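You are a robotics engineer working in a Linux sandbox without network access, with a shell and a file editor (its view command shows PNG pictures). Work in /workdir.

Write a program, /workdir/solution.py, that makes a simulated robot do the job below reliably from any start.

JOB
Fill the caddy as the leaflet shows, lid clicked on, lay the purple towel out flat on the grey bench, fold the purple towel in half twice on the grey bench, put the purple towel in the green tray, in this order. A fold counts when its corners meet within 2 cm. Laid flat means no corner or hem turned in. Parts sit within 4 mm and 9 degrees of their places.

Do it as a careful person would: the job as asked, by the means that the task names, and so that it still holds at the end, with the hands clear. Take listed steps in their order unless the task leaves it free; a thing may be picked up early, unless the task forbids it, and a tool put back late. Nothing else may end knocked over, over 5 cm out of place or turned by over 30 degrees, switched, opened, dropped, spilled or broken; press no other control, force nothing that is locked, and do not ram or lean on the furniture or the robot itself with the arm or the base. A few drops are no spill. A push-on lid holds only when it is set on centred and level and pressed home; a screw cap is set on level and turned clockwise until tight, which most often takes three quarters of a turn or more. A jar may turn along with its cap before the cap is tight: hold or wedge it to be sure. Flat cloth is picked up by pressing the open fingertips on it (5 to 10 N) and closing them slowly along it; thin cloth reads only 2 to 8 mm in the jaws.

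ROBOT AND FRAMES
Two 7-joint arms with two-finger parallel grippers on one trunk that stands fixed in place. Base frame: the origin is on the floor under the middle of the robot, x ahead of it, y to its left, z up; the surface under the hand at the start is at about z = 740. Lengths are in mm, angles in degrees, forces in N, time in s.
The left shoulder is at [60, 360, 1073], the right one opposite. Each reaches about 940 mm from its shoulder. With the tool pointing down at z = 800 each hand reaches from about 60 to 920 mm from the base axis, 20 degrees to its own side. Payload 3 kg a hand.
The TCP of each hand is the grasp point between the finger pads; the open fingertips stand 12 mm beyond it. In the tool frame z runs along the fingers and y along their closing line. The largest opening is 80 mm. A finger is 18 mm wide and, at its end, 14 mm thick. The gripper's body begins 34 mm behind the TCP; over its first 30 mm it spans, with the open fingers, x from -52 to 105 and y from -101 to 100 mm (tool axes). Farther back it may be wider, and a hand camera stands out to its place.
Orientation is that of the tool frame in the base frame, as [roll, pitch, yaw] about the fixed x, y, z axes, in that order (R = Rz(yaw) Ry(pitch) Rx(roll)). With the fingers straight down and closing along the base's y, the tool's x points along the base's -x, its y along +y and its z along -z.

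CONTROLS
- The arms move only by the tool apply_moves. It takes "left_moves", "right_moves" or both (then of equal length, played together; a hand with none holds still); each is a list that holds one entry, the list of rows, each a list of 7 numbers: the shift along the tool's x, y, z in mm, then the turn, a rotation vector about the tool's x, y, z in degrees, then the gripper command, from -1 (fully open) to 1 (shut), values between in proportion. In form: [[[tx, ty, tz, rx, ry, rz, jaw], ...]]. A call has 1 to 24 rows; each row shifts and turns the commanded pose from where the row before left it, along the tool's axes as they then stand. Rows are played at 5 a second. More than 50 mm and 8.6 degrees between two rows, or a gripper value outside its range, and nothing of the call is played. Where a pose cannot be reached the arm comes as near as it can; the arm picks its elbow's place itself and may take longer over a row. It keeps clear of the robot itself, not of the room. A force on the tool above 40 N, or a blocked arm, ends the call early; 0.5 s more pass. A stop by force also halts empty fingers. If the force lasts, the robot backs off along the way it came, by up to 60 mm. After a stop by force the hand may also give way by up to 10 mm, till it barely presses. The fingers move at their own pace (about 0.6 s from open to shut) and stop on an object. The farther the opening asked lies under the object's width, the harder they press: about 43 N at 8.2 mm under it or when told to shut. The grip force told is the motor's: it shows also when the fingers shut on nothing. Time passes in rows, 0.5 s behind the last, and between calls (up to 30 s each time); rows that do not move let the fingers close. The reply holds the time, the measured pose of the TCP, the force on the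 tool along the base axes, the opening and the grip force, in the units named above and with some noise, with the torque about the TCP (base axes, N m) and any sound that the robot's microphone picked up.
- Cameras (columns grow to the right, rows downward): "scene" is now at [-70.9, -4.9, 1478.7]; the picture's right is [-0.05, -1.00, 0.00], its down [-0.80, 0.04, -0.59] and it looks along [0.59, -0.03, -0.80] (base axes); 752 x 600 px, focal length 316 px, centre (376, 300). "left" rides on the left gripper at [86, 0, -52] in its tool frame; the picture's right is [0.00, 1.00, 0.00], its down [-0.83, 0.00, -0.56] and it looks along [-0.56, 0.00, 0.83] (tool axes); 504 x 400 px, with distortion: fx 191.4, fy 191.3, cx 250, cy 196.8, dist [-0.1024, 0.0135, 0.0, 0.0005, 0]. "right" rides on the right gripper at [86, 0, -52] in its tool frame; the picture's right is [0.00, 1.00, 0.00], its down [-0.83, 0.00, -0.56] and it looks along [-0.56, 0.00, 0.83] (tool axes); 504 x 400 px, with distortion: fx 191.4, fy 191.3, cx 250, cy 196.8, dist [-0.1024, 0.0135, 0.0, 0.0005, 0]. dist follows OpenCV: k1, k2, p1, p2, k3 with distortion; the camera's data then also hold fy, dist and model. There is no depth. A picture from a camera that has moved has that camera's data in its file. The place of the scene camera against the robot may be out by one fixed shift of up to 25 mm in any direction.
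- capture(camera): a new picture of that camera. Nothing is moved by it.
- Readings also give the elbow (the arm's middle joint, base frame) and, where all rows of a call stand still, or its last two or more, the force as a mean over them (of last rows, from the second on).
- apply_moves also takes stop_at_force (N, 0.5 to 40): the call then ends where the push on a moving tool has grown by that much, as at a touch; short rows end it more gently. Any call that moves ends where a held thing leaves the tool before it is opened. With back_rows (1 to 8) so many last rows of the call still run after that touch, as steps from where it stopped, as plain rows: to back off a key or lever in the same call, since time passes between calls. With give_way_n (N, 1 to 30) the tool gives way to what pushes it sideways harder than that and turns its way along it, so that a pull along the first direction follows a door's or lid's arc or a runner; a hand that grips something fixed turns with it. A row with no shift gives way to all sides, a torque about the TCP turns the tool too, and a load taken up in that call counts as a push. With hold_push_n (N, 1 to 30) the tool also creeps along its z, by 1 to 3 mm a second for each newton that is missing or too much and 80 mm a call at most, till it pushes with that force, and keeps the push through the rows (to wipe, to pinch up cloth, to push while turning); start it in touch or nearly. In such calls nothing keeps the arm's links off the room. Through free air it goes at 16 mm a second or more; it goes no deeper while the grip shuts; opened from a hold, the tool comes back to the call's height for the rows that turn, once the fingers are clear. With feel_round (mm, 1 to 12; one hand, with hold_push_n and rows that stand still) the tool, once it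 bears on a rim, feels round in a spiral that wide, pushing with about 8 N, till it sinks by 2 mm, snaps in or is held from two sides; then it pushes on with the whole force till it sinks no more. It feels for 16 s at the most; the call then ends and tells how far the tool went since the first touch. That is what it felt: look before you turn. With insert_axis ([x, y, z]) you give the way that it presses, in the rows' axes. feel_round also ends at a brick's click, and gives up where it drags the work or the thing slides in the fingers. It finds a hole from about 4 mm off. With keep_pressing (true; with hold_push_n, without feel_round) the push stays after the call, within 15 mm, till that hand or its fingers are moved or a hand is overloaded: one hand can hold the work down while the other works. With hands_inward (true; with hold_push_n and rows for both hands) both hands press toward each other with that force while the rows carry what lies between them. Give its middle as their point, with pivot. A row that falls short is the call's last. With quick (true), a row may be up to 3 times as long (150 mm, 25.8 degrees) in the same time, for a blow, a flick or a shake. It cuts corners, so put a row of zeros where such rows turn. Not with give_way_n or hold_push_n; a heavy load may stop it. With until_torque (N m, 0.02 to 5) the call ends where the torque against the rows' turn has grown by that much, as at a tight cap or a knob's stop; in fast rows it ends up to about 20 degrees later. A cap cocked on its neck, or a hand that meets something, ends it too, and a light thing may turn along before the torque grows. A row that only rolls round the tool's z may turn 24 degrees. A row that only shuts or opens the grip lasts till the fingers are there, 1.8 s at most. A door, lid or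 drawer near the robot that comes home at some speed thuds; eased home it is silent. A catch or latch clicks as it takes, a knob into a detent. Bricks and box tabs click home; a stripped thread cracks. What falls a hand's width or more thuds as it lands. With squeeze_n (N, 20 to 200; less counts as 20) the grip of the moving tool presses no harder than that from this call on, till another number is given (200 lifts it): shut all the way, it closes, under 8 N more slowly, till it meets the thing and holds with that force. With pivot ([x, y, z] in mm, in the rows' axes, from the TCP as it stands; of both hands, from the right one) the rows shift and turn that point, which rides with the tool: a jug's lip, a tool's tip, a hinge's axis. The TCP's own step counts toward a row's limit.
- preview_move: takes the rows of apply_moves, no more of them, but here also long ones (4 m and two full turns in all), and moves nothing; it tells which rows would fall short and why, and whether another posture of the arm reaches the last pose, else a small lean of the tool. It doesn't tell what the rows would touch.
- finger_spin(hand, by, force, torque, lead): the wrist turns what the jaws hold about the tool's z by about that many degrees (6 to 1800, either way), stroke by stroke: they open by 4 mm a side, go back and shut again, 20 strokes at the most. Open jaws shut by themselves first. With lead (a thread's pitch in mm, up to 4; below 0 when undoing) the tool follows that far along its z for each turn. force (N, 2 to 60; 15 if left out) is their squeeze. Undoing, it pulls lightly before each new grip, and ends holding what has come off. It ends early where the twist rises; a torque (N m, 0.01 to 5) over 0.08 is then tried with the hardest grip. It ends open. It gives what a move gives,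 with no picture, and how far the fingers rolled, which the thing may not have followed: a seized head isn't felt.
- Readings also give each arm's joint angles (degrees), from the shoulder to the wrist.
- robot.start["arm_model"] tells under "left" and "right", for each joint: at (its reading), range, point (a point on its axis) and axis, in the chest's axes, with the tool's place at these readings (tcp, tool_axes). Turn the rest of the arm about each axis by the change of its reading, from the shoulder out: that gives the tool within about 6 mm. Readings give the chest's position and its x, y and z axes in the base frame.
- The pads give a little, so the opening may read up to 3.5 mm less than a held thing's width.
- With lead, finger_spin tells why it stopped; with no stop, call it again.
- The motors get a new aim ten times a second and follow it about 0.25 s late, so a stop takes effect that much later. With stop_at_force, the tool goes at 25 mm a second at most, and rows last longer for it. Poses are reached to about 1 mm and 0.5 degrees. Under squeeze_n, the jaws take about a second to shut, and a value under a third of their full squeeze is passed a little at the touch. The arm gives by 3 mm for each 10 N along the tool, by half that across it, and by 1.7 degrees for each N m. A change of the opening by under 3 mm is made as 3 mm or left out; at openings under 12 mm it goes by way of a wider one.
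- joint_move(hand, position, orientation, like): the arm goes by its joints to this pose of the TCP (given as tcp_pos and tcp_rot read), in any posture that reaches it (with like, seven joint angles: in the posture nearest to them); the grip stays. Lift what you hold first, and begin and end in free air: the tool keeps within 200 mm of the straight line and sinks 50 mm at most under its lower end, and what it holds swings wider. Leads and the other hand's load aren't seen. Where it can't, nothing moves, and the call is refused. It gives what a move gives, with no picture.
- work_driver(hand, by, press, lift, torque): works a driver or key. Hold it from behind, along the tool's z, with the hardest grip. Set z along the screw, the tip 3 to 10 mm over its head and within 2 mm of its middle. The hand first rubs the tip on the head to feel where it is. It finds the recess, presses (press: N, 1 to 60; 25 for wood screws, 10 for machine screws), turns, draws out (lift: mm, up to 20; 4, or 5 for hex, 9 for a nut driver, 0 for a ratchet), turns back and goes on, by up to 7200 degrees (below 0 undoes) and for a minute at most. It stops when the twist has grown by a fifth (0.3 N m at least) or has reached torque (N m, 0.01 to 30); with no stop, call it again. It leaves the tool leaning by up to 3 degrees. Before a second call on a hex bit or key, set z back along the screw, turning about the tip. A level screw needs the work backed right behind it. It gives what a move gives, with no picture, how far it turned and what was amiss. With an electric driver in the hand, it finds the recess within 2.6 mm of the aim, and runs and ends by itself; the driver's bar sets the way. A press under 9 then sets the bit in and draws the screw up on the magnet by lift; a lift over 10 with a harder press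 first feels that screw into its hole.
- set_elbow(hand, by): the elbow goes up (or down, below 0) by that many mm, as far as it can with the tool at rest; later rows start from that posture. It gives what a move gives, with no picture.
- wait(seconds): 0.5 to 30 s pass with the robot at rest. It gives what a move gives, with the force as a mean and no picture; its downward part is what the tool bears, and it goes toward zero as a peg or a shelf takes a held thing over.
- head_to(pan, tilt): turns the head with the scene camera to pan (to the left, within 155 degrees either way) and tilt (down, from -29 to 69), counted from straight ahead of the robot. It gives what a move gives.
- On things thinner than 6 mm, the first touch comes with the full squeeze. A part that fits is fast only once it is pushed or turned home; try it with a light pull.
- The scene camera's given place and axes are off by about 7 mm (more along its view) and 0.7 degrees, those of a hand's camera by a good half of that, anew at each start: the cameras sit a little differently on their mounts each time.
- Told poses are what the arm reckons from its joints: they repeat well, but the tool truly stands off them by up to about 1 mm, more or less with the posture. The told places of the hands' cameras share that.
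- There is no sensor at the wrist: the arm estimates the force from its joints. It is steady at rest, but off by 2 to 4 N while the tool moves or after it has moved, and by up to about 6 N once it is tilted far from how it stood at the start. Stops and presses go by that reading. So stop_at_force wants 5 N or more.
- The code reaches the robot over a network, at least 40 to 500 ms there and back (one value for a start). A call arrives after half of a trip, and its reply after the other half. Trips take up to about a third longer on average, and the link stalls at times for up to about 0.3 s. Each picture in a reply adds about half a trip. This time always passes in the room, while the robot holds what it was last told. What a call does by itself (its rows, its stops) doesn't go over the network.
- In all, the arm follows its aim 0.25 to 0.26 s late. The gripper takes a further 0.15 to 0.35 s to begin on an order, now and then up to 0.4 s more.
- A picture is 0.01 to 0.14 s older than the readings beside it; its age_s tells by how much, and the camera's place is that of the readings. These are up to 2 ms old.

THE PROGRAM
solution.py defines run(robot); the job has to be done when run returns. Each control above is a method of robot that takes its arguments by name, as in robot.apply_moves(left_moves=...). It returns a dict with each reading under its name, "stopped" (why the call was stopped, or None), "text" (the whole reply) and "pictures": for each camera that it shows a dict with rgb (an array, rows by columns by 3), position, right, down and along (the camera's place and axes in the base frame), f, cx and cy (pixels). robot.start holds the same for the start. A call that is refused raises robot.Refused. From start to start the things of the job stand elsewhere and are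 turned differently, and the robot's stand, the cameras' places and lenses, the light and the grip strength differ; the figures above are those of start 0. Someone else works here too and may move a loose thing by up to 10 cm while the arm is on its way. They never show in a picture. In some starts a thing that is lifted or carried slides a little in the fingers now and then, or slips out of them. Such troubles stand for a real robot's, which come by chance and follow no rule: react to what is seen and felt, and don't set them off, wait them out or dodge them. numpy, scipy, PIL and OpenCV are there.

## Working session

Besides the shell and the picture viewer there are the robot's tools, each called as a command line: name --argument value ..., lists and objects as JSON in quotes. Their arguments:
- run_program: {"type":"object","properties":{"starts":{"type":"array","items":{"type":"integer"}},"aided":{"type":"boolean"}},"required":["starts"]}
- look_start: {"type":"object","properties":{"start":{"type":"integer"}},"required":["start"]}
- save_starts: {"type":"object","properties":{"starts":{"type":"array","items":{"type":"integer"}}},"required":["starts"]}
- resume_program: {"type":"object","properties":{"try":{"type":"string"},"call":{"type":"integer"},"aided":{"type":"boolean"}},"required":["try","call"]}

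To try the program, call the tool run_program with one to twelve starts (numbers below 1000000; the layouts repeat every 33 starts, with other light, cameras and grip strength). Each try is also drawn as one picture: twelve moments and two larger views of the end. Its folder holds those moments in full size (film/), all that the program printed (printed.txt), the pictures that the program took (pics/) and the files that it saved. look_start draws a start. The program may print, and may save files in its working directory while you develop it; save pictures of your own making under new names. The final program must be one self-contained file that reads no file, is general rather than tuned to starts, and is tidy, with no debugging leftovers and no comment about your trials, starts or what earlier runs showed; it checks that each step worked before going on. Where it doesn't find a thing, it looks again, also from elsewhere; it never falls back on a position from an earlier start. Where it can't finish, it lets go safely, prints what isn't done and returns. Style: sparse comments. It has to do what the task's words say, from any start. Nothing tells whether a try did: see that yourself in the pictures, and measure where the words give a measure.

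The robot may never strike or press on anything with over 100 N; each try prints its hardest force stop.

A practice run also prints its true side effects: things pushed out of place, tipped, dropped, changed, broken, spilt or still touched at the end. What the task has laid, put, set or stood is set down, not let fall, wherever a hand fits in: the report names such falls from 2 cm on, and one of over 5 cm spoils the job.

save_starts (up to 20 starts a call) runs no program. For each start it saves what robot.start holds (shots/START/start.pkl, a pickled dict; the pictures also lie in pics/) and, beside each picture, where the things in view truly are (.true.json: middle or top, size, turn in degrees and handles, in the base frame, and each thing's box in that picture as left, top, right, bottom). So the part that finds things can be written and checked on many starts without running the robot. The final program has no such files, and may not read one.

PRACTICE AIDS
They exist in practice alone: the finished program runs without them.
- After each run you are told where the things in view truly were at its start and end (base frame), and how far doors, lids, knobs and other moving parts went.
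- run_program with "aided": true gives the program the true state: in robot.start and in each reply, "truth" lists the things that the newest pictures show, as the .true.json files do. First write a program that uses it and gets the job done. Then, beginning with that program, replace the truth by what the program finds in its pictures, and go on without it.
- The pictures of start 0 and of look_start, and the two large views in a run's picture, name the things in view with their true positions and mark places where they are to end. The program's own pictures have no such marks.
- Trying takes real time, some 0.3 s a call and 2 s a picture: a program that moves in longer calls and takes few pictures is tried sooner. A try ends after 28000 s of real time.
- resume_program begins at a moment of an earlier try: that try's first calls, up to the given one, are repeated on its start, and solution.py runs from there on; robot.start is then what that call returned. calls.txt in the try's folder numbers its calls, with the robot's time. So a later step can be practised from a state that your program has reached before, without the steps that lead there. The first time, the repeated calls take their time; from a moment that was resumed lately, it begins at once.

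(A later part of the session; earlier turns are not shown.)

run_program --starts '[331,332,340,343,347,349,350,352]' --aided true

```text
start 331: the program ran to its end; ended at 526 s after 229 calls; force stops 3, the hardest at 40 N; side effects: none; picture: runs/090_start331/film.png
truly, at the start (base frame, mm): hand cream jar middle [460.0, -186.0, 765.0], turned -140.0 degrees; nail oil bottle middle [390.0, -272.0, 781.0], turned 7.0 degrees; sanding block middle [296.0, -214.0, 760.0], turned -22.0 degrees; nail file middle [316.0, -275.0, 805.0], turned -90.0 degrees; dotting pen middle [318.0, -352.0, 806.0], turned -90.0 degrees; dusting brush middle [474.0, -287.0, 787.0], turned 163.0 degrees; cream jar lid middle [388.0, -213.0, 754.0], turned -90.0 degrees; purple towel middle [444.0, 48.0, 754.0], its own corners [[460.0, 60.0, 743.0], [557.0, -28.0, 746.0], [390.0, -109.0, 743.0], [326.0, 146.0, 743.0]], 48% lying open; grey bench top [648.0, 52.0, 740.0], turned -90.0 degrees; green tray top [421.0, 373.0, 744.0], turned -103.0 degrees; wooden caddy middle [558.0, -253.0, 762.0], turned -90.0 degrees; caddy leaflet middle [795.0, 15.0, 873.0], turned -105.0 degrees; caddy work board middle [453.0, -253.0, 755.0], turned -90.0 degrees; laundry bin middle [801.0, -373.0, 770.0], turned -70.0 degrees
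truly, at the end (base frame, mm): hand cream jar middle [460.0, -186.0, 765.0], turned -140.0 degrees; nail oil bottle middle [390.0, -272.0, 781.0], turned 7.0 degrees; sanding block middle [296.0, -214.0, 760.0], turned -22.0 degrees; nail file middle [316.0, -275.0, 805.0], turned -90.0 degrees; cuticle stick middle [316.0, -312.0, 805.0], turned -90.0 degrees; dotting pen middle [318.0, -352.0, 806.0], turned -90.0 degrees; dusting brush middle [474.0, -287.0, 787.0], turned 163.0 degrees; cream jar lid middle [388.0, -213.0, 754.0], turned -90.0 degrees; purple towel middle [424.0, 380.0, 757.0], its own corners [[332.0, 325.0, 760.0], [325.0, 338.0, 751.0], [337.0, 335.0, 747.0], [337.0, 344.0, 768.0]], 27% lying open; grey bench top [648.0, 52.0, 740.0], turned -90.0 degrees; green tray top [421.0, 373.0, 744.0], turned -103.0 degrees; green tray middle [421.0, 373.0, 749.0], turned -103.0 degrees; caddy work board middle [453.0, -253.0, 755.0], turned -90.0 degrees; wooden caddy middle [558.0, -253.0, 762.0], turned -90.0 degrees; pink t-shirt middle [762.0, 485.0, 775.0], its own corners (two of the hem, then the upper outer ends) [[786.0, 425.0, 741.0], [739.0, 476.0, 741.0], [772.0, 593.0, 741.0], [801.0, 510.0, 741.0]], the middle of its top edge [784.0, 501.0, 817.0], 17% lying open

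start 332: the program ran to its end; ended at 400 s after 187 calls; force stops 2, the hardest at 40 N; side effects: none; picture: runs/090_start332/film.png
truly, at the start (base frame, mm): hand cream jar middle [453.0, -173.0, 765.0], turned -90.0 degrees; nail oil bottle middle [467.0, -333.0, 781.0], turned 31.0 degrees; sanding block middle [312.0, -219.0, 760.0], turned -17.0 degrees; nail file middle [316.0, -275.0, 805.0], turned -90.0 degrees; cuticle stick middle [317.0, -312.0, 805.0], turned -90.0 degrees; dotting pen middle [318.0, -352.0, 806.0], turned -90.0 degrees; dusting brush middle [399.0, -278.0, 787.0], turned -48.0 degrees; cream jar lid middle [388.0, -213.0, 754.0], turned -90.0 degrees; purple towel middle [444.0, 48.0, 754.0], its own corners [[460.0, 60.0, 743.0], [557.0, -28.0, 746.0], [390.0, -109.0, 743.0], [325.0, 146.0, 743.0]], 48% lying open; grey bench top [648.0, 52.0, 740.0], turned -90.0 degrees; green tray top [485.0, 397.0, 744.0], turned -112.0 degrees; wooden caddy middle [558.0, -253.0, 762.0], turned -90.0 degrees; caddy work board middle [453.0, -253.0, 755.0], turned -90.0 degrees; laundry bin middle [800.0, -341.0, 770.0], turned -89.0 degrees; green tray middle [485.0, 397.0, 749.0], turned -112.0 degrees; caddy leaflet middle [792.0, 26.0, 873.0], turned -79.0 degrees
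truly, at the end (base frame, mm): hand cream jar middle [453.0, -173.0, 765.0], turned -90.0 degrees; nail oil bottle middle [467.0, -333.0, 781.0], turned 31.0 degrees; sanding block middle [312.0, -219.0, 760.0], turned -17.0 degrees; nail file middle [316.0, -275.0, 805.0], turned -90.0 degrees; cuticle stick middle [317.0, -312.0, 805.0], turned -90.0 degrees; dotting pen middle [318.0, -352.0, 806.0], turned -90.0 degrees; dusting brush middle [399.0, -278.0, 787.0], turned -48.0 degrees; cream jar lid middle [388.0, -213.0, 754.0], turned -90.0 degrees; purple towel middle [480.0, 403.0, 757.0], its own corners [[386.0, 380.0, 769.0], [388.0, 376.0, 747.0], [380.0, 373.0, 752.0], [377.0, 367.0, 761.0]], 27% lying open; grey bench top [648.0, 52.0, 740.0], turned -90.0 degrees; green tray top [485.0, 397.0, 744.0], turned -112.0 degrees; green tray middle [485.0, 397.0, 749.0], turned -112.0 degrees; pink t-shirt middle [762.0, 486.0, 775.0], its own corners (two of the hem, then the upper outer ends) [[786.0, 426.0, 741.0], [739.0, 476.0, 741.0], [772.0, 593.0, 741.0], [800.0, 510.0, 741.0]], the middle of its top edge [783.0, 502.0, 817.0], 17% lying open; caddy work board middle [453.0, -253.0, 755.0], turned -90.0 degrees; wooden caddy middle [558.0, -253.0, 762.0], turned -90.0 degrees

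start 340: the program ran to its end; ended at 451 s after 233 calls; force stops 4, the hardest at 40 N; side effects: none; picture: runs/090_start340/film.png
truly, at the start (base frame, mm): hand cream jar middle [453.0, -173.0, 765.0], turned -90.0 degrees; nail oil bottle middle [477.0, -251.0, 781.0], turned 44.0 degrees; sanding block middle [292.0, -179.0, 760.0], turned 28.0 degrees; nail file middle [316.0, -275.0, 805.0], turned -90.0 degrees; cuticle stick middle [317.0, -312.0, 805.0], turned -90.0 degrees; dotting pen middle [318.0, -352.0, 806.0], turned -90.0 degrees; dusting brush middle [403.0, -303.0, 787.0], turned -35.0 degrees; cream jar lid middle [388.0, -213.0, 754.0], turned -90.0 degrees; purple towel middle [444.0, 48.0, 754.0], its own corners [[460.0, 60.0, 743.0], [557.0, -28.0, 746.0], [390.0, -109.0, 743.0], [325.0, 146.0, 743.0]], 48% lying open; grey bench top [648.0, 52.0, 740.0], turned -90.0 degrees; green tray top [469.0, 380.0, 744.0], turned -99.0 degrees; wooden caddy middle [558.0, -253.0, 762.0], turned -90.0 degrees; caddy work board middle [453.0, -253.0, 755.0], turned -90.0 degrees; caddy leaflet middle [796.0, -27.0, 873.0], turned -106.0 degrees; green tray middle [469.0, 380.0, 749.0], turned -99.0 degrees; pink t-shirt middle [762.0, 486.0, 775.0], its own corners (two of the hem, then the upper outer ends) [[786.0, 426.0, 741.0], [739.0, 476.0, 741.0], [772.0, 593.0, 741.0], [800.0, 510.0, 741.0]], the middle of its top edge [783.0, 502.0, 817.0], 17% lying open
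truly, at the end (base frame, mm): hand cream jar middle [453.0, -173.0, 765.0], turned -90.0 degrees; nail oil bottle middle [477.0, -251.0, 781.0], turned 44.0 degrees; sanding block middle [292.0, -179.0, 760.0], turned 28.0 degrees; nail file middle [316.0, -275.0, 805.0], turned -90.0 degrees; cuticle stick middle [317.0, -312.0, 805.0], turned -90.0 degrees; dotting pen middle [318.0, -352.0, 806.0], turned -90.0 degrees; dusting brush middle [403.0, -303.0, 787.0], turned -35.0 degrees; cream jar lid middle [388.0, -213.0, 754.0], turned -90.0 degrees; purple towel middle [465.0, 387.0, 757.0], its own corners [[379.0, 323.0, 761.0], [372.0, 337.0, 753.0], [377.0, 340.0, 747.0], [382.0, 341.0, 769.0]], 26% lying open; grey bench top [648.0, 52.0, 740.0], turned -90.0 degrees; green tray top [469.0, 380.0, 744.0], turned -99.0 degrees; green tray middle [469.0, 380.0, 749.0], turned -99.0 degrees; caddy work board middle [453.0, -253.0, 755.0], turned -90.0 degrees; pink t-shirt middle [762.0, 486.0, 775.0], its own corners (two of the hem, then the upper outer ends) [[786.0, 426.0, 741.0], [739.0, 476.0, 741.0], [772.0, 593.0, 741.0], [800.0, 510.0, 741.0]], the middle of its top edge [783.0, 502.0, 817.0], 17% lying open; wooden caddy middle [558.0, -253.0, 762.0], turned -90.0 degrees

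start 343: the program ran to its end; ended at 562 s after 230 calls; force stops 0; side effects: none; picture: runs/090_start343/film.png
truly, at the start (base frame, mm): hand cream jar middle [453.0, -173.0, 765.0], turned -90.0 degrees; nail oil bottle middle [373.0, -287.0, 781.0], turned 59.0 degrees; sanding block middle [327.0, -433.0, 752.0], turned -169.0 degrees; nail file middle [316.0, -275.0, 805.0], turned -90.0 degrees; cuticle stick middle [317.0, -312.0, 805.0], turned -90.0 degrees; dotting pen middle [318.0, -352.0, 806.0], turned -90.0 degrees; dusting brush middle [400.0, -344.0, 787.0], turned 45.0 degrees; cream jar lid middle [373.0, -170.0, 754.0], turned -9.0 degrees; purple towel middle [444.0, 48.0, 754.0], its own corners [[460.0, 60.0, 743.0], [557.0, -28.0, 746.0], [390.0, -109.0, 743.0], [325.0, 146.0, 743.0]], 48% lying open; grey bench top [648.0, 52.0, 740.0], turned -90.0 degrees; green tray top [441.0, 337.0, 744.0], turned -73.0 degrees; wooden caddy middle [558.0, -253.0, 762.0], turned -90.0 degrees; caddy work board middle [453.0, -253.0, 755.0], turned -90.0 degrees; caddy leaflet middle [769.0, -17.0, 873.0], turned -84.0 degrees; laundry bin middle [805.0, -369.0, 770.0], turned -88.0 degrees; green tray middle [441.0, 337.0, 749.0], turned -73.0 degrees
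truly, at the end (base frame, mm): hand cream jar middle [453.0, -173.0, 765.0], turned -90.0 degrees; nail oil bottle middle [373.0, -287.0, 781.0], turned 59.0 degrees; sanding block middle [327.0, -433.0, 752.0], turned -169.0 degrees; nail file middle [316.0, -275.0, 805.0], turned -90.0 degrees; cuticle stick middle [317.0, -312.0, 805.0], turned -90.0 degrees; dotting pen middle [318.0, -352.0, 806.0], turned -90.0 degrees; dusting brush middle [400.0, -344.0, 787.0], turned 45.0 degrees; cream jar lid middle [373.0, -170.0, 754.0], turned -9.0 degrees; purple towel middle [406.0, 37.0, 744.0], its own corners [[567.0, 180.0, 745.0], [570.0, -99.0, 746.0], [293.0, -98.0, 743.0], [287.0, 175.0, 743.0]], 90% lying open; grey bench top [648.0, 52.0, 740.0], turned -90.0 degrees; green tray top [441.0, 337.0, 744.0], turned -73.0 degrees; green tray middle [441.0, 337.0, 749.0], turned -73.0 degrees; caddy leaflet middle [820.0, -18.0, 873.0], turned -90.0 degrees; wooden caddy middle [558.0, -253.0, 762.0], turned -90.0 degrees; caddy work board middle [453.0, -253.0, 755.0], turned -90.0 degrees; pink t-shirt middle [762.0, 486.0, 775.0], its own corners (two of the hem, then the upper outer ends) [[786.0, 426.0, 741.0], [739.0, 476.0, 741.0], [772.0, 593.0, 741.0], [800.0, 510.0, 741.0]], the middle of its top edge [783.0, 502.0, 817.0], 17% lying open

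start 347: the program ran to its end; ended at 297 s after 136 calls; force stops 0; side effects: none; picture: runs/090_start347/film.png
truly, at the start (base frame, mm): hand cream jar middle [453.0, -173.0, 765.0], turned -90.0 degrees; nail oil bottle middle [353.0, -300.0, 781.0], turned 117.0 degrees; sanding block middle [297.0, -181.0, 760.0], turned 110.0 degrees; nail file middle [316.0, -275.0, 805.0], turned -90.0 degrees; cuticle stick middle [316.0, -312.0, 805.0], turned -90.0 degrees; dotting pen middle [318.0, -352.0, 806.0], turned -90.0 degrees; dusting brush middle [407.0, -291.0, 787.0], turned 65.0 degrees; cream jar lid middle [377.0, -199.0, 754.0], turned 147.0 degrees; purple towel middle [444.0, 48.0, 754.0], its own corners [[460.0, 60.0, 743.0], [557.0, -28.0, 746.0], [390.0, -109.0, 743.0], [326.0, 146.0, 743.0]], 48% lying open; grey bench top [648.0, 52.0, 740.0], turned -90.0 degrees; green tray top [476.0, 382.0, 744.0], turned -108.0 degrees; wooden caddy middle [558.0, -253.0, 762.0], turned -90.0 degrees; caddy work board middle [453.0, -253.0, 755.0], turned -90.0 degrees; green tray middle [476.0, 382.0, 749.0], turned -108.0 degrees; caddy leaflet middle [816.0, -7.0, 873.0], turned -75.0 degrees; laundry bin middle [803.0, -402.0, 770.0], turned -94.0 degrees
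truly, at the end (base frame, mm): hand cream jar middle [453.0, -173.0, 765.0], turned -90.0 degrees; nail oil bottle middle [353.0, -300.0, 781.0], turned 117.0 degrees; sanding block middle [297.0, -181.0, 760.0], turned 110.0 degrees; nail file middle [316.0, -275.0, 805.0], turned -90.0 degrees; cuticle stick middle [316.0, -312.0, 805.0], turned -90.0 degrees; dotting pen middle [318.0, -352.0, 806.0], turned -90.0 degrees; dusting brush middle [407.0, -291.0, 787.0], turned 65.0 degrees; cream jar lid middle [377.0, -199.0, 754.0], turned 147.0 degrees; purple towel middle [603.0, 27.0, 757.0], its own corners [[525.0, 102.0, 749.0], [547.0, -69.0, 746.0], [543.0, -59.0, 743.0], [517.0, 101.0, 743.0]], 25% lying open; grey bench top [648.0, 52.0, 740.0], turned -90.0 degrees; green tray top [476.0, 382.0, 744.0], turned -108.0 degrees; green tray middle [476.0, 382.0, 749.0], turned -108.0 degrees; caddy leaflet middle [826.0, -5.0, 873.0], turned -76.0 degrees; wooden caddy middle [558.0, -253.0, 762.0], turned -90.0 degrees; caddy work board middle [453.0, -253.0, 755.0], turned -90.0 degrees; pink t-shirt middle [762.0, 485.0, 775.0], its own corners (two of the hem, then the upper outer ends) [[786.0, 425.0, 741.0], [739.0, 476.0, 741.0], [772.0, 593.0, 741.0], [801.0, 510.0, 741.0]], the middle of its top edge [784.0, 501.0, 817.0], 17% lying open

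start 349: the program ran to its end; ended at 562 s after 221 calls; force stops 0; side effects: none; picture: runs/090_start349/film.png
truly, at the start (base frame, mm): hand cream jar middle [458.0, -311.0, 765.0], turned -134.0 degrees; nail oil bottle middle [377.0, -381.0, 781.0], turned 129.0 degrees; sanding block middle [263.0, -274.0, 752.0], turned 101.0 degrees; nail file middle [316.0, -375.0, 805.0], turned -90.0 degrees; cuticle stick middle [317.0, -412.0, 805.0], turned -90.0 degrees; dotting pen middle [318.0, -452.0, 806.0], turned -90.0 degrees; dusting brush middle [460.0, -436.0, 787.0], turned 50.0 degrees; cream jar lid middle [389.0, -284.0, 754.0], turned 151.0 degrees; purple towel middle [444.0, -52.0, 754.0], its own corners [[460.0, -40.0, 743.0], [557.0, -128.0, 746.0], [390.0, -209.0, 743.0], [326.0, 46.0, 743.0]], 48% lying open; grey bench top [648.0, -48.0, 740.0], turned -90.0 degrees; green tray top [470.0, 255.0, 744.0], turned -112.0 degrees; caddy work board middle [453.0, -353.0, 755.0], turned -90.0 degrees; wooden caddy middle [558.0, -353.0, 762.0], turned -90.0 degrees; green tray middle [470.0, 255.0, 749.0], turned -112.0 degrees
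truly, at the end (base frame, mm): hand cream jar middle [458.0, -311.0, 765.0], turned -134.0 degrees; nail oil bottle middle [377.0, -381.0, 781.0], turned 129.0 degrees; sanding block middle [263.0, -274.0, 752.0], turned 101.0 degrees; nail file middle [316.0, -375.0, 805.0], turned -90.0 degrees; cuticle stick middle [317.0, -412.0, 805.0], turned -90.0 degrees; dotting pen middle [318.0, -452.0, 806.0], turned -90.0 degrees; dusting brush middle [460.0, -436.0, 787.0], turned 50.0 degrees; cream jar lid middle [389.0, -284.0, 754.0], turned 151.0 degrees; purple towel middle [461.0, -108.0, 752.0], its own corners [[488.0, -28.0, 761.0], [300.0, -188.0, 748.0], [487.0, -182.0, 743.0], [585.0, -8.0, 743.0]], 39% lying open; grey bench top [648.0, -48.0, 740.0], turned -90.0 degrees; green tray top [470.0, 255.0, 744.0], turned -112.0 degrees; green tray middle [470.0, 255.0, 749.0], turned -112.0 degrees; pink t-shirt middle [762.0, 386.0, 775.0], its own corners (two of the hem, then the upper outer ends) [[786.0, 326.0, 741.0], [739.0, 376.0, 741.0], [772.0, 493.0, 741.0], [800.0, 410.0, 741.0]], the middle of its top edge [783.0, 402.0, 817.0], 17% lying open

start 350: the program ran to its end; ended at 505 s after 228 calls; force stops 3, the hardest at 40 N; side effects: none; picture: runs/090_start350/film.png
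truly, at the start (base frame, mm): hand cream jar middle [389.0, -154.0, 765.0], turned 94.0 degrees; nail oil bottle middle [409.0, -219.0, 781.0], turned 161.0 degrees; sanding block middle [301.0, -173.0, 760.0], turned -134.0 degrees; nail file middle [316.0, -275.0, 805.0], turned -90.0 degrees; cuticle stick middle [317.0, -312.0, 805.0], turned -90.0 degrees; dotting pen middle [318.0, -352.0, 806.0], turned -90.0 degrees; dusting brush middle [395.0, -286.0, 787.0], turned -137.0 degrees; cream jar lid middle [464.0, -189.0, 754.0], turned 72.0 degrees; purple towel middle [444.0, 48.0, 754.0], its own corners [[460.0, 60.0, 743.0], [557.0, -28.0, 746.0], [390.0, -109.0, 743.0], [325.0, 146.0, 743.0]], 48% lying open; grey bench top [648.0, 52.0, 740.0], turned -90.0 degrees; green tray top [455.0, 329.0, 744.0], turned -58.0 degrees; wooden caddy middle [558.0, -253.0, 762.0], turned -90.0 degrees; caddy work board middle [453.0, -253.0, 755.0], turned -90.0 degrees; green tray middle [455.0, 329.0, 749.0], turned -58.0 degrees; pink t-shirt middle [762.0, 486.0, 775.0], its own corners (two of the hem, then the upper outer ends) [[786.0, 426.0, 741.0], [739.0, 476.0, 741.0], [772.0, 593.0, 741.0], [800.0, 510.0, 741.0]], the middle of its top edge [783.0, 502.0, 817.0], 17% lying open; caddy leaflet middle [820.0, -39.0, 873.0], turned -96.0 degrees
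truly, at the end (base frame, mm): hand cream jar middle [389.0, -154.0, 765.0], turned 94.0 degrees; nail oil bottle middle [409.0, -219.0, 781.0], turned 161.0 degrees; sanding block middle [301.0, -173.0, 760.0], turned -134.0 degrees; nail file middle [316.0, -275.0, 805.0], turned -90.0 degrees; cuticle stick middle [317.0, -312.0, 805.0], turned -90.0 degrees; dotting pen middle [318.0, -352.0, 806.0], turned -90.0 degrees; dusting brush middle [395.0, -286.0, 787.0], turned -137.0 degrees; cream jar lid middle [464.0, -189.0, 754.0], turned 72.0 degrees; purple towel middle [446.0, 341.0, 757.0], its own corners [[413.0, 236.0, 759.0], [406.0, 241.0, 753.0], [412.0, 249.0, 747.0], [405.0, 257.0, 769.0]], 28% lying open; grey bench top [648.0, 52.0, 740.0], turned -90.0 degrees; green tray top [455.0, 330.0, 744.0], turned -58.0 degrees; green tray middle [455.0, 330.0, 749.0], turned -58.0 degrees; caddy work board middle [453.0, -253.0, 755.0], turned -90.0 degrees; wooden caddy middle [558.0, -253.0, 762.0], turned -90.0 degrees; pink t-shirt middle [762.0, 486.0, 775.0], its own corners (two of the hem, then the upper outer ends) [[786.0, 426.0, 741.0], [739.0, 476.0, 741.0], [772.0, 593.0, 741.0], [800.0, 510.0, 741.0]], the middle of its top edge [783.0, 502.0, 817.0], 17% lying open

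start 352: the program ran to its end; ended at 203 s after 108 calls; force stops 3, the hardest at 40 N; side effects: none; picture: runs/090_start352/film.png
truly, at the start (base frame, mm): hand cream jar middle [472.0, -256.0, 765.0], turned 8.0 degrees; nail oil bottle middle [388.0, -365.0, 781.0], turned 92.0 degrees; sanding block middle [264.0, -420.0, 752.0], turned 88.0 degrees; nail file middle [316.0, -375.0, 805.0], turned -90.0 degrees; cuticle stick middle [317.0, -412.0, 805.0], turned -90.0 degrees; dotting pen middle [318.0, -452.0, 806.0], turned -90.0 degrees; dusting brush middle [444.0, -387.0, 787.0], turned -36.0 degrees; cream jar lid middle [388.0, -313.0, 754.0], turned -90.0 degrees; purple towel middle [444.0, -52.0, 754.0], its own corners [[460.0, -40.0, 743.0], [557.0, -128.0, 746.0], [390.0, -209.0, 743.0], [326.0, 46.0, 743.0]], 48% lying open; grey bench top [648.0, -48.0, 740.0], turned -90.0 degrees; green tray top [416.0, 258.0, 744.0], turned -88.0 degrees; caddy work board middle [453.0, -353.0, 755.0], turned -90.0 degrees; wooden caddy middle [558.0, -353.0, 762.0], turned -90.0 degrees; green tray middle [416.0, 258.0, 749.0], turned -88.0 degrees; caddy leaflet middle [747.0, 23.0, 873.0], turned -74.0 degrees
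truly, at the end (base frame, mm): hand cream jar middle [472.0, -256.0, 765.0], turned 8.0 degrees; nail oil bottle middle [388.0, -365.0, 781.0], turned 92.0 degrees; sanding block middle [264.0, -420.0, 752.0], turned 88.0 degrees; nail file middle [316.0, -375.0, 805.0], turned -90.0 degrees; cuticle stick middle [317.0, -412.0, 805.0], turned -90.0 degrees; dotting pen middle [318.0, -452.0, 806.0], turned -90.0 degrees; dusting brush middle [444.0, -387.0, 787.0], turned -36.0 degrees; cream jar lid middle [388.0, -313.0, 754.0], turned -90.0 degrees; purple towel middle [673.0, -38.0, 757.0], its own corners [[633.0, -27.0, 791.0], [634.0, -87.0, 764.0], [655.0, -89.0, 765.0], [646.0, 16.0, 785.0]], 32% lying open; grey bench top [648.0, -48.0, 740.0], turned -90.0 degrees; green tray top [416.0, 258.0, 744.0], turned -88.0 degrees; wooden caddy middle [558.0, -353.0, 762.0], turned -90.0 degrees; green tray middle [416.0, 258.0, 749.0], turned -88.0 degrees; caddy work board middle [453.0, -353.0, 755.0], turned -90.0 degrees; caddy leaflet middle [865.0, 76.0, 873.0], turned -62.0 degrees; pink t-shirt middle [762.0, 386.0, 775.0], its own corners (two of the hem, then the upper outer ends) [[786.0, 326.0, 741.0], [739.0, 376.0, 741.0], [772.0, 493.0, 741.0], [800.0, 410.0, 741.0]], the middle of its top edge [783.0, 402.0, 817.0], 17% lying open
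```

```bash
cd /workdir; ls runs | tail -10; ls runs/090_start331; grep -E ">> VAR|STRIP|PACK|FAIL|CRASH|not done|Not done" runs/090*/printed.txt | cut -c1-260
```

```text
089_start355
089_start356
090_start331
090_start332
090_start340
090_start343
090_start347
090_start349
090_start350
090_start352
calls.txt
film
film.png
log.pkl
out.txt
pics
printed.txt
solution.py
```

```bash
cd /workdir; cat src/70_towel.py; cat src/80_job.py; cat dev/x20.py dev/xc.py dev/th.py
```

```text
# ---------------------------------------------------------------- the towel

LENGTH, WIDTH = 335.0, 278.0
PURPLE, GREEN = (268, 22, 0.17), (140, 32, 0.11)
FROM_HEM, FROM_SIDE = 19.5, 22.0
ONE_LAYER, TWO_LAYERS = (2.0, 5.5), (5.5, 12.5)
# The near half comes to lie on top, where it has the shorter way, so the first fold is pinched short of the middle.
SHORT = 4.5
# The inner layer of the second fold has the shorter way too; pinching askew in the first fold shifts it to make up for that.
SKEW = 4.0


class Patch:
    """The outline of something flat, anticlockwise and in steps of 2 mm, with the smallest box round it."""

    def __init__(self, view, blob, z):
        self.view, self.z = view, z
        edge = view.on_level(outline(blob), z)
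        edge = ndimage.gaussian_filter1d(edge, 1.0, axis=0, mode="wrap")
        edge = edge if cv2.contourArea(edge.astype(np.float32), True) > 0 else edge[::-1]
        edge = np.vstack([edge, edge[:1]])
        run = vec(0, np.cumsum(np.linalg.norm(np.diff(edge, axis=0), axis=1)))
        self.edge = np.stack([np.interp(np.arange(0, run[-1], 2), run, axis) for axis in edge.T], 1)
        self.frame(wrap(cv2.minAreaRect(self.edge.astype(np.float32))[2], 90))

    def frame(self, yaw):
        self.yaw, self.axes = yaw, yawed(yaw)[:2, :2]
        local = self.edge @ self.axes
        self.low, self.high = np.percentile(local, 2, axis=0), np.percentile(local, 98, axis=0)
        self.size, self.centre = self.high - self.low, self.axes @ (self.low + self.high) / 2
        return self

    def side(self, outward, offset=0.0):
        """Where the outline is met on going outward from the middle, or from a point that is offset from it."""
        start = self.centre + offset
        along = (self.edge - start) @ outward
        near = (np.abs((self.edge - start) @ across(outward)) < 30) & (along > 0)
        return start + outward * (np.median(along[near]) if near.any() else along.max())

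    def squared(self):
        """Turns the box to lie along the near and the far side."""
        local = (self.edge - self.centre) @ self.axes
        inner = local[np.abs(local[:, 1]) < 0.42 * self.size[1]]
        slopes = [np.polyfit(side[:, 1], side[:, 0], 1)[0] for side in (inner[inner[:, 0] > 0], inner[inner[:, 0] < 0])]
        return self.frame(self.yaw - np.degrees(np.mean(slopes)))

    def ledge(self, outward, offset):
        """How wide a band of a lower layer shows along this side; it lies in the upper one's shade."""
        start = self.centre + offset
        near = (np.abs((self.edge - start) @ across(outward)) < 25) & ((self.edge - start) @ outward > 0)
        if not near.any():
            return 0.0
        insets = np.arange(1, 36, 0.5)
        points = ndimage.uniform_filter1d(self.edge, 15, axis=0, mode="wrap")[near, None] - insets[:, None] * outward
        light = np.log(self.view.sample(self.view.rgb, self.view.pixels(np.dstack([points, np.full(points.shape[:2], self.z)]))).mean((0, 2)))
        rise = light[8:] - light[:-8]
        return float(insets[rise.argmax() + 4]) if rise.max() > 0.06 and rise.argmax() > 0 else 0.0

    def bluntness(self):
        """How far the outline stays away from the corners of its box."""
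        local = self.edge @ self.axes
        return max(np.linalg.norm(local - corner, axis=1).min() for corner in itertools.product(*zip(self.low, self.high)))

    def corners(self):
        """For each square corner: how far along the outline it lies, its point, and the heading that halves it."""
        ahead, behind = (np.roll(self.edge, k, 0) - self.edge for k in (-16, 16))
        angles = np.degrees(np.arctan2(behind[:, 1], behind[:, 0]) - np.arctan2(ahead[:, 1], ahead[:, 0])) % 360
        found = []
        for i in np.flatnonzero((angles == ndimage.minimum_filter1d(angles, 31, mode="wrap")) & (np.abs(angles - 90) < 35)):
            arms = [self.edge.take(i + sense * np.arange(4, 22), 0, mode="wrap") for sense in (1, -1)]
            ways = [unit(arm[-6:].mean(0) - arm[:6].mean(0)) for arm in arms]
            if abs(ways[0] @ ways[1]) < 0.6:
                normals = np.array([across(way) for way in ways])
                point = np.linalg.solve(normals, [arm.mean(0) @ normal for arm, normal in zip(arms, normals)])
                if norm(point - self.edge[i]) < 10:
                    found.append((2.0 * i, point, heading(ways[0] + ways[1])))
        return found

    def near_corners(self):
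        """The left and the right corner of a short hem that lies open towards the robot, or None."""
        pairs = []
        for (start, left, left_inward), (end, right, right_inward) in itertools.permutations(self.corners(), 2):
            excess, askew = (end - start) % (2 * len(self.edge)) - WIDTH, wrap(heading(left - right) - 90)
            if abs(excess) < 30 and norm(left - right) > 180 and abs(askew) < 60:
                pairs.append((abs(excess) + abs(askew) / 3, (left, left_inward), (right, right_inward)))
        return min(pairs, key=lambda pair: pair[0])[1:] if pairs else None


def leaning(pose, way, lean):
    """The pose with the hand's body tipped towards a way, so that the fingers point back."""
    return Pose(pose.p, turn(vec(lean * across(way), 0)) @ pose.R)


class Folding:
    """Spreads the towel beside the board, folds it twice and draws it into the tray."""

    def __init__(self, rig, room):
        self.rig, self.room, self.hands = rig, room, (rig.left, rig.right)
        board = room.floors["board"].hull
        self.near, self.board_edge = board[:, 0].min() + 5, board[:, 1].max()
        self.middle = self.board_edge + 18 + WIDTH / 2
        self.towel = self.tray = None
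        self.steady = False

    def choose_lane(self):
        """Between the board and the tray, and not too near the right shoulder."""
        spare = self.see_tray().edge[:, 1].min() - self.board_edge - WIDTH
        wish = max(30, self.rig.right.chain.shoulder[1] + 150 - self.board_edge)
        self.middle = self.board_edge + max(8, min(wish, spare - 36)) + WIDTH / 2

    # -------- looking

    def observe(self, hand, colour, centre, height, level):
        """The outline of the largest thing of a colour, looking again until the whole of it shows."""
        self.room.park(self.hands[hand is self.rig.left])
        for step in ((0, 0), (0, 0), (0, 120), (100, -60), (0, 0)):
            eye = vec(centre + step, BENCH + height)
            view = self.room.look_from(hand, [eye_at(eye, down(yaw, 20)) for yaw in (0, -25 * hand.chain.side)])
            for blob in blobs(view.coloured(*colour), 1500)[:1]:
                patch = Patch(view, blob, BENCH + level)
                around = patch.centre + 1.06 * (patch.edge - patch.centre)
                if view.shows(np.c_[around, np.full(len(around), BENCH + level)]).all():
                    return patch
                centre = patch.centre
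            height = min(height + 60, 440)
        return None

    def see_towel(self, centre, height=340, level=5, hand=None):
        before, self.towel = self.towel, self.observe(hand or self.rig.right, PURPLE, centre, height, level)
        if self.towel is None:
            raise Trouble("the towel is not to be seen")
        self.steady = before is not None and norm(before.centre - self.towel.centre) + norm(before.size - self.towel.size) < 5
        return self.towel

    def see_tray(self):
        centre = self.tray.centre if self.tray else vec(self.near + 165, self.middle + 330)
        for height in (330, 420):
            tray = self.observe(self.rig.left, GREEN, centre, height, 17)
            if tray and np.abs(np.sort(tray.size) - [210, 250]).max() < 18:
                self.tray = tray
                return tray
        raise Trouble("the tray is not to be seen")

    def unmoved(self, hand):
        """Whether the towel's edge still runs past this hand where it was seen."""
        view, edge = hand.look(), self.towel.edge
        normals = np.array([unit(across(step)) for step in np.roll(edge, -4, 0) - np.roll(edge, 4, 0)])
        close = np.linalg.norm(edge - view.tool.p[:2], axis=1) < 85
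        for inset in (10, -14):
            points = np.c_[edge + inset * normals, np.full(len(edge), BENCH + 6)][close]
            points = points[view.shows(points)]
            if len(points) > 10 and abs(view.sample(view.coloured(*PURPLE), view.pixels(points)[None]).mean() - (inset > 0)) > 0.4:
                return False
        return True

    # -------- holding

    @staticmethod
    def above(hand, pose, height):
        return hand.chain.roomy(pose).shifted(height * UP)

    def pinch(self, strokes, opening, least, push=7.5):
        """Presses the open fingers on the cloth, closes them slowly while each hand goes through its stroke, and lifts a little."""
        for hand in self.hands:
            if hand not in strokes:
                self.room.park(hand)
        for hand, (first, last) in reversed(strokes.items()):
            hand.jaws(opening)
            self.room.travel(hand, self.above(hand, first, 80), [first.shifted(20 * UP), first, last])
        if not (self.steady or all(self.unmoved(hand) for hand in strokes)):
            raise Slip
        self.rig.move({hand: [first.shifted(20 * UP), first] for hand, (first, _) in strokes.items()}, mm=25)
        done = 0.0
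        for _ in range(3):
            shares, ways = vec([done] * 4, np.linspace(done, 1, max(2, int(opening * (1 - done) / 3.3)))[1:], 1, 1), {}
            for hand, (first, last) in strokes.items():
                poses = [first.nudged(share * first.offset_to(last)) for share in shares]
                sunk = (hand.aim.p - poses[0].p) * UP
                ways[hand] = [(pose.shifted(sunk + 0.1 * (i % 2) * first.R[:, 0]), opening * (1 - shares[i])) for i, pose in enumerate(poses)]
            if not self.rig.move(ways, hold_push_n=push)["stopped"]:
                break
            done = np.clip(1 - max(hand.gap for hand in strokes) / opening, 0, 1)
        self.carry({hand: [hand.aim.at_height(BENCH + 48)] for hand in strokes}, 15, least)

    @staticmethod
    def scoop(edge, inward, depth, opening, leans, level, gap):
        """A stroke in which one finger pins the cloth that far in, while the other sweeps its edge up against it."""
        upright = Pose(vec(edge + depth * inward, BENCH + level), down(wrap(heading(across(inward)), 180)))
        side = np.sign(upright.R[:2, 1] @ inward)
        return [leaning(upright, inward, -lean) * Pose([0, -side * width / 2, -TIP]) for lean, width in zip(leans, (opening, gap))]

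    def carry(self, ways, mm, least=1.3):
        if self.rig.move(ways, mm=mm)["stopped"] or any(hand.gap < least for hand in ways):
            raise Slip

    def let_go(self, hands, opening):
        self.rig.move({hand: [(hand.aim, opening)] * 3 + [self.above(hand, hand.aim, 70)] for hand in hands}, mm=25)

    def abreast(self, stations):
        """Ways for both hands along the towel's sides; a station is an x, a height and a lean towards the far side."""
        # The left hand also tips outward, to keep the wrists apart.
        turns = down(-90, -7), down(np.copysign(90, self.rig.right.yaw))
        return {hand: [leaning(Pose([x, self.middle + hand.chain.side * (WIDTH / 2 - FROM_SIDE + 2), BENCH + z], R), toward(0), lean)
                       for x, z, lean in stations] for hand, R in zip(self.hands, turns)}

    def trail(self, hand):
        """Lays the towel down by the one corner that is held, so that its hems come into view."""
        side = hand.chain.side
        way = [(330, -30, 1160), (300, -15, 1110), (35, 115, BENCH + 22)]
        hand.move(*[Pose([self.near + x, self.middle + side * y, z], down(-60 * side)) for x, y, z in way], mm=25)
        self.let_go([hand], 45)

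    def recover(self):
        """Sets down whatever the fingers still hold."""
        holding = [hand for hand in self.hands if hand.opening == 0 and hand.gap > 1.3]
        for hand in self.hands:
            if hand not in holding:
                hand.move((self.above(hand, hand.aim, 40), 45))
                self.room.park(hand)
        if len(holding) == 1 and holding[0].aim.p[2] > BENCH + 130:
            self.trail(holding[0])
        elif holding:
            self.rig.move({hand: [hand.aim.at_height(BENCH + 30)] for hand in holding}, mm=20)
            self.let_go(holding, 45)

    def attempt(self, step, *things):
        try:
            step(*things)
            return True
        except Slip:
            self.recover()
            return False

    # -------- the steps

    def spread(self, towel, reverse=False):
        """Hangs the towel by its near corners and drapes it on the bench from the far side, or so that its other hem comes near."""
        strokes = {}
        for hand, (point, inward) in zip(self.hands, towel.near_corners()):
            ahead = inward + 45 * hand.chain.side
            along = ahead - 90 * hand.chain.side
            strokes[hand] = [Pose(vec(point + FROM_HEM * toward(ahead) + FROM_SIDE * toward(along), BENCH + 19), down(along))] * 2
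        self.pinch(strokes, 40, ONE_LAYER[0])
        x = self.near + 50
        if reverse:
            self.carry(self.abreast([(x + 70, 355, 0)]), 32)
            self.carry(self.abreast([(x + 85, 310, 0), (x + 140, 285, 0), (x + 230, 150, -10), (x + 230, 48, -15)]), 20)
            return self.let_go(self.hands, 45)
        self.carry(self.abreast([(x + 130, 355, 0), (x + 322, 355, 0)]), 32)
        self.carry(self.abreast([(x + 305, 310, 0), (x + 250, 287, 0), (x, 45, 20)]), 20)
        self.rig.move({hand: [(hand.aim, 60)] * 3 for hand in self.hands})
        self.rig.move(self.abreast([(x - 7, 32, 15), (x - 52, 25, 15)]), mm=15)
        self.rig.move({hand: [self.above(hand, hand.aim, 70)] for hand in self.hands}, mm=25)

    def shake_out(self, towel):
        """Where no hem lies open: draws the towel out by one corner, or by its nearest point."""
        tip = towel.edge[towel.edge[:, 0].argmin()]
        _, point, inward = min(towel.corners(), key=lambda corner: corner[1][0], default=(0, tip, heading(towel.centre - tip)))
        hand = self.hands[int(point[1] < towel.centre[1])]
        stroke = [Pose(vec(point + 30 * toward(inward), BENCH + 19), down(wrap(inward + 90, 180)))] * 2
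        self.pinch({hand: stroke}, 40, ONE_LAYER[0])
        self.trail(hand)

    def fold_across(self, towel):
        """Lifts the towel by the middle of its sides, lays the two hanging halves down on each other and smooths the fold."""
        ahead, strokes = towel.axes[:, 0], {}
        for hand in self.hands:
            outward = hand.chain.side * towel.axes[:, 1]
            hems = [towel.side(sense * ahead, 95 * outward) for sense in (1, -1)]
            point = towel.side(outward) - FROM_SIDE * outward + ((np.mean(hems, axis=0) - towel.centre) @ ahead - SHORT) * ahead
            strokes[hand] = [Pose(vec(point, BENCH + 19), down(towel.yaw - 90 - SKEW))] * 2
        self.pinch(strokes, 45, 2.5)
        x = self.near + 25
        self.carry(self.abreast([(self.near + LENGTH / 2, 190, 0), (x, 190, 15)]), 20)
        way = [(15, 168, 15), (58, 140, 12), (112, 86, -5), (154, 42, -22), (175, 30, -22), (173, 26, 22)]
        self.carry(self.abreast([(x + on, z, lean) for on, z, lean in way]), 15)
        self.rig.move({hand: [(hand.aim, opening) for opening in (13, 21, 30, 30, 30)] for hand in self.hands})
        self.rig.move(self.abreast([(x + 208, 28, 22), (x + 213, 75, 22), (x + 198, 150, 10)]), mm=12)

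    def turn_over(self, hand, start, way, R, stations):
        """Carries the held cloth over in an arc and slips off it; a station is a distance, a height and a lean."""
        self.carry({hand: [leaning(Pose(vec(start + on * way, BENCH + z), R), way, lean) for on, z, lean in stations]}, 20)
        hand.move(*[(hand.aim, 35)] * 3, hand.aim.shifted(vec(25 * way, 20)), hand.aim.shifted(vec(25 * way, 80)), mm=15)

    def fold_along(self, towel):
        """Carries both layers at the left end of the strip over to the right end."""
        hand, way = self.rig.right, -towel.squared().axes[:, 1]
        end = towel.side(-way) - 11 * towel.axes[:, 0]
        self.pinch({hand: self.scoop(end, way, 46, 54, (6, 12), 12, 5)}, 54, TWO_LAYERS[0])
        self.turn_over(hand, end, way, down(towel.yaw), [(70, 90, 0), (135, 110, 5), (203, 90, 10), (230, 56, 12)])

    def open_fold(self, towel, which):
        """Turns back the upper half of the first or the second fold, where that has not come out well."""
        hand, way, half = self.rig.right, towel.axes[:, which], (LENGTH, WIDTH)[which] / 2
        fold, R = towel.side(way), down(towel.yaw - 90 * (1 - which))
        pose = Pose(vec(fold - min(half - 45, towel.size[which] / 2 + 10) * way, BENCH + 21 + 10 * which), R)
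        (least, most), pushes = (TWO_LAYERS, (6, 8, 10)) if which else (ONE_LAYER, (4.5, 3.5, 5.5))
        for push in pushes:
            self.pinch({hand: [pose] * 2}, 42, ONE_LAYER[0], push)
            if least < hand.gap < most or push == pushes[-1]:
                break
            hand.move(pose, *[(pose, 42)] * 3, mm=15)
            self.steady = True
        self.turn_over(hand, fold, way, R, [(-half / 2, 90, 0), (0, half - 25, 0), (half - 75, 85, 5), (half - 40, 45, 10)])

    def draw_in(self, towel, tray):
        """Takes the pack by its second fold and draws it over the tray's rim."""
        hand, way, inward = self.rig.left, towel.axes[:, 1], tray.axes[:, 1]
        self.pinch({hand: self.scoop(towel.side(way), -way, 38, 52, (10, 25), 22, 10)}, 52, 6.5, 10)
        rim = tray.size[1] / 2
        stations = [(-rim, 60)] * bool((tray.centre - hand.aim.p[:2]) @ inward > rim) + [(0, 60), (48, 42)]
        self.carry({hand: [hand.aim.at_height(BENCH + 60)] + [Pose(vec(tray.centre + on * inward, BENCH + z), down(tray.yaw)) for on, z in stations]}, 18)
        self.let_go([hand], 40)

    # -------- judging

    @staticmethod
    def lies_flat(towel):
        return np.abs(towel.size - [LENGTH + 2, WIDTH + 1]).max() < 10 and towel.bluntness() < 18 and area(towel.edge) > 0.95 * LENGTH * WIDTH

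    @staticmethod
    def halved(towel):
        return np.all(np.abs(towel.size - [LENGTH / 2 + 2, WIDTH + 7]) < [10, 12]) and towel.bluntness() < 24

    @staticmethod
    def even(towel):
        """Whether the upper half reaches the lower one's hem; the left end, which goes inside the second fold, matters most."""
        ahead, left = towel.squared().axes.T
        return towel.ledge(-ahead, 108 * left) < 7 and towel.ledge(-ahead, -108 * left) < 12

    @staticmethod
    def quartered(towel):
        return np.all(np.abs(towel.size - [LENGTH / 2 + 6, WIDTH / 2 + 13]) < [15, 14]) and towel.bluntness() < 32

    def lay_and_fold(self):
        """Takes the next step for the shape that the towel has, until it lies folded twice."""
        views = [(LENGTH / 2, 0, 340, 5), (135, 0, 260, 8), (135, -65, 260, 12)]
        folds = drapes = 0
        for rounds_left in range(18, -1, -1):
            x, y, height, level = views[folds]
            towel = self.see_towel(vec(self.near + x, self.middle + y), height, level)
            if folds == 2 and self.quartered(towel):
                return towel
            if folds and self.halved(towel) and (rounds_left < 8 or self.even(towel)):
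                self.attempt(self.fold_along, towel)
                folds = 2
            elif self.lies_flat(towel):
                self.attempt(self.fold_across, towel)
                folds, drapes = 1, 0
            elif folds and towel.size[folds - 1] < 0.65 * (LENGTH, WIDTH)[folds - 1]:
                folds -= self.attempt(self.open_fold, towel, folds - 1)
            elif towel.near_corners() is None:
                self.attempt(self.shake_out, towel)
                folds = drapes = 0
            else:
                # A hem that is turned under stays so while it is the one that is held.
                reverse = drapes > (towel.size[0] > LENGTH - 14)
                draped = self.attempt(self.spread, towel, reverse)
                folds, drapes = 0, 0 if reverse else drapes + draped
        raise Trouble("the towel could not be laid flat and folded")

    def run(self):
        self.choose_lane()
        towel = self.lay_and_fold()
        for _ in range(4):
            self.attempt(self.draw_in, towel, self.see_tray())
            towel = self.see_towel(self.tray.centre, 300, 14, self.rig.left)
            if np.all(np.abs((towel.edge - self.tray.centre) @ self.tray.axes) < self.tray.size / 2):
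                return
        raise Trouble("the towel does not lie in the tray")


# ---------------------------------------------------------------- the job

def stand_clear(rig, room):
    """Sets down what a hand may still hold, and takes both hands away."""
    for hand in (rig.left, rig.right):
        try:
            if hand.opening == 0 and hand.gap > 1.3:
                hand.move(hand.aim.at_height(BENCH + 25), mm=5, stop_at_force=6)
                hand.move(*[(hand.aim, min(80, hand.gap + 20))] * 3, hand.aim.shifted(60 * UP))
            room.park(hand)
        except (Trouble, rig.robot.Refused):
            hand.move(hand.aim.at_height(max(hand.aim.p[2], BENCH + 200)))


def run(robot):
    rig = Rig(robot)
    room = Room(rig)
    undone = []
    for name, stage in (("filling the caddy", Filling), ("folding the towel and putting it away", Folding)):
        stand_clear(rig, room)
        try:
            stage(rig, room).run()
        except (Trouble, robot.Refused) as trouble:
            undone.append(f"{name}: {trouble}")
    stand_clear(rig, room)
    say("Not done: " + "; ".join(undone) if undone else "Done.")
PATHS = dict(base=[(15, 168, 15), (60, 140, 15), (160, 62, 22), (180, 26, 22)],
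             neg=[(15, 168, 15), (58, 140, 12), (112, 86, -5), (154, 42, -22), (175, 30, -22), (173, 26, 22)],
             drag=[(15, 168, 15), (60, 140, 15), (150, 50, 22), (170, 24, 25), (192, 22, 38)],
             deep=[(15, 168, 15), (58, 140, 12), (105, 86, -10), (148, 40, -32), (180, 27, -32), (178, 26, 22)])
def fold_across(self, towel):
    e, phi, path = self.var; print('>> VAR', self.var)
    ahead, strokes = towel.axes[:, 0], {}
    for hand in self.hands:
        outward = hand.chain.side * towel.axes[:, 1]
        hems = [towel.side(sense * ahead, 95 * outward) for sense in (1, -1)]
        point = towel.side(outward) - FROM_SIDE * outward + ((np.mean(hems, axis=0) - towel.centre) @ ahead + e) * ahead
        strokes[hand] = [Pose(vec(point, BENCH + 19), down(towel.yaw - 90 - phi))] * 2
    self.pinch(strokes, 45, 2.5)
    x = self.near + 25; way = PATHS[path]; a, _, l = way[-1]
    self.carry(self.abreast([(self.near + LENGTH / 2, 190, 0), (x, 190, 15)]), 20)
    self.carry(self.abreast([(x + on, z, lean) for on, z, lean in way]), 15)
    self.rig.move({hand: [(hand.aim, opening) for opening in (13, 21, 30, 30, 30)] for hand in self.hands})
    self.rig.move(self.abreast([(x + a + 35, 28, l), (x + a + 40, 75, 22), (x + a + 25, 150, 10)]), mm=12)
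    if self.todo: self.var = self.todo.pop(0)
    else: self.last = True
Folding.fold_across = fold_across
thook('fold_across')
def even(self, towel):
    c = towel.side(towel.axes[:, 1], -55 * towel.axes[:, 0]); TAG[0] = 'corner'
    self.room.look_from(self.rig.right, [eye_at(vec(c + [-25, 10], BENCH + 150), down(0, 20))]); TAG[0] = ''
    return self.last
Folding.even = even
V1, V2, V3, V4, V5 = (0, 8, 'base'), (-2, 12, 'base'), (-9.5, 4, 'neg'), (0, 8, 'drag'), (-9.5, 4, 'deep')
ORDER = [(V3, V4, V1), (V5, V2, V1), (V4, V3, V2), (V1, V5, V2), (V2, V1, V3), (V3, V5, V4), (V1, V4, V5), (V2, V3, V1)]
STARTS = [331, 332, 340, 343, 347, 349, 350, 352]
def run(robot):
    T = begin(robot); T.var, *T.todo = ORDER[STARTS.index(START)]; T.last = False; T.run()
def now(T):
    c = tt(T.rig.state)[0]
    if c is None: T.rig.right.look(); c = tt()[0]
    return c[[1, 2, 3, 0], :2]
def strip_s(c): return 'R%s L%s' % (ii(c[1] - c[0]), ii(c[2] - c[3]))
def pack_s(c): return 'B%s C%s D%s =%.0f' % (*[ii(p - c[0]) for p in c[1:]], max(norm(p - q) for p in c for q in c))
def begin(robot):
    rig = Rig(robot); room = Room(rig); F = Filling(rig, room)
    room.park(rig.left); room.things["unseen"] = [Prism(cuboid(300, 800, 870) + [550, 0, 0])]
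    F.survey(); WALL[0] = room
    T = Folding(rig, room); T.choose_lane(); return T
def flat(T):
    lane = vec(T.near + LENGTH / 2, T.middle); towel = T.see_towel(lane)
    for k in range(5):
        if T.lies_flat(towel): return towel
        T.attempt(T.spread, towel); towel = T.see_towel(lane)
    raise Trouble('no flat')
import copy
def tt(r=None):
    t = truth(r or LOG[-1][2], 'purple towel')
    return (np.array(t['own_corners']), t['lies_open'], t['top_z']) if t else (None, 0, 0)
def thook(name, after=None):
    f = getattr(Folding, name)
    def g(self, *a, **k):
        old = TAG[0]; TAG[0] = (old + ' ' + name).strip()
        try:
            r = f(self, *a, **k)
            if after: after(self, r, *a)
            return r
        except (Slip, Trouble) as e:
            print('>> FAIL', TAG[0], repr(e), [h.gap for h in self.hands]); raise
        finally: TAG[0] = old
    setattr(Folding, name, g)
def ii(a): return str(np.round(a).astype(int).tolist()).replace(' ', '')
def _see(self, r, *a):
    c, lo, top = tt(); s = '%s y%.0f b%.0f a%.2f' % (ii(r.size), r.yaw, r.bluntness(), area(r.edge) / LENGTH / WIDTH)
    if c is not None:
        d = (c[:, :2] - c[1, :2]) @ r.axes
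        if lo < 0.35: s += ' | PACK B%s C%s D%s z%s spread %.0f' % (ii(d[2]), ii(d[3]), ii(d[0]), ii(c[[1, 2, 3, 0], 2] - 740), max(norm(p - q) for p in d for q in d))
        elif r.size[0] < 200: s += ' sq%.1f true%.1f' % (copy.copy(r).squared().yaw, wrap(heading(c[0, :2] - c[1, :2]) - 90, 180)) + ' | STRIP right %s left %s z%s' % (ii(d[2]), ii(d[3] - d[0]), ii(c[2:, 2] - 740)) + ' w%s ledges%s side%s' % (ii([norm(r.side(r.axes[:, 0], k * r.axes[:, 1]) - r.side(-r.axes[:, 0], k * r.axes[:, 1])) for k in (-95, 95)]), ii([r.ledge(-r.axes[:, 0], k * r.axes[:, 1]) for k in (-100, 100)]), ii([r.ledge(r.axes[:, 1], k * r.axes[:, 0]) for k in (-45, 0)]))
        elif lo > 0.6: s += ' | FLAT %s near %.0f' % (ii(c - [self.near, self.middle, 740]), self.near)
    print('>> SEE #%d' % self.rig.n, s, lo, top - 740)
thook('see_towel', _see)
def _tray(s, r):
    t = truth(LOG[-1][2], 'green tray'); print('TRAY', r.size, t and (r.centre - t['centre'][:2], round(wrap(r.yaw - t['yaw'], 90), 1)))
thook('see_tray', _tray)
thook('unmoved', lambda s, r, h: r or print('>> MOVED'))
thook('pinch', lambda s, r, g, *a: print('GAPS', TAG[0], [h.gap for h in g]))
for n in ('spread', 'shake_out', 'fold_across', 'fold_along', 'draw_in', 'recover', 'open_fold'): thook(n)
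_c2 = Rig.call
WALL = [None]
def _live(self, control, **kw):
    r = _c2(self, control, **kw)
    if control != 'capture' and TAG[0]:
        c = tt(r)[0]
        if c is not None: print('     live', ii(c), tt(r)[2])
        if WALL[0]:
            m = self.right.chain.outermost(self.right.joints) - WALL[0].wall
            if m < 12: print('>> WALL #%d' % self.n, round(m))
    return r
Rig.call = _live

_carry = Folding.carry
def carry(self, ways, mm, least=1.3):
    if 'caddy' in self.room.floors:
        for h, w in ways.items():
            m = min(self.room.clearance(p(gripper_points(10)), ['behind']) for p in w)
            if m < 12: print('>> CLEAR', TAG[0], h.name, round(m))
    try: return _carry(self, ways, mm, least)
    finally:
        e = max(norm(h.pose.offset_to(h.aim)[:3]) for h in ways)
        if e > 5: print('>> SHORT', TAG[0], round(e))
Folding.carry = carry
```

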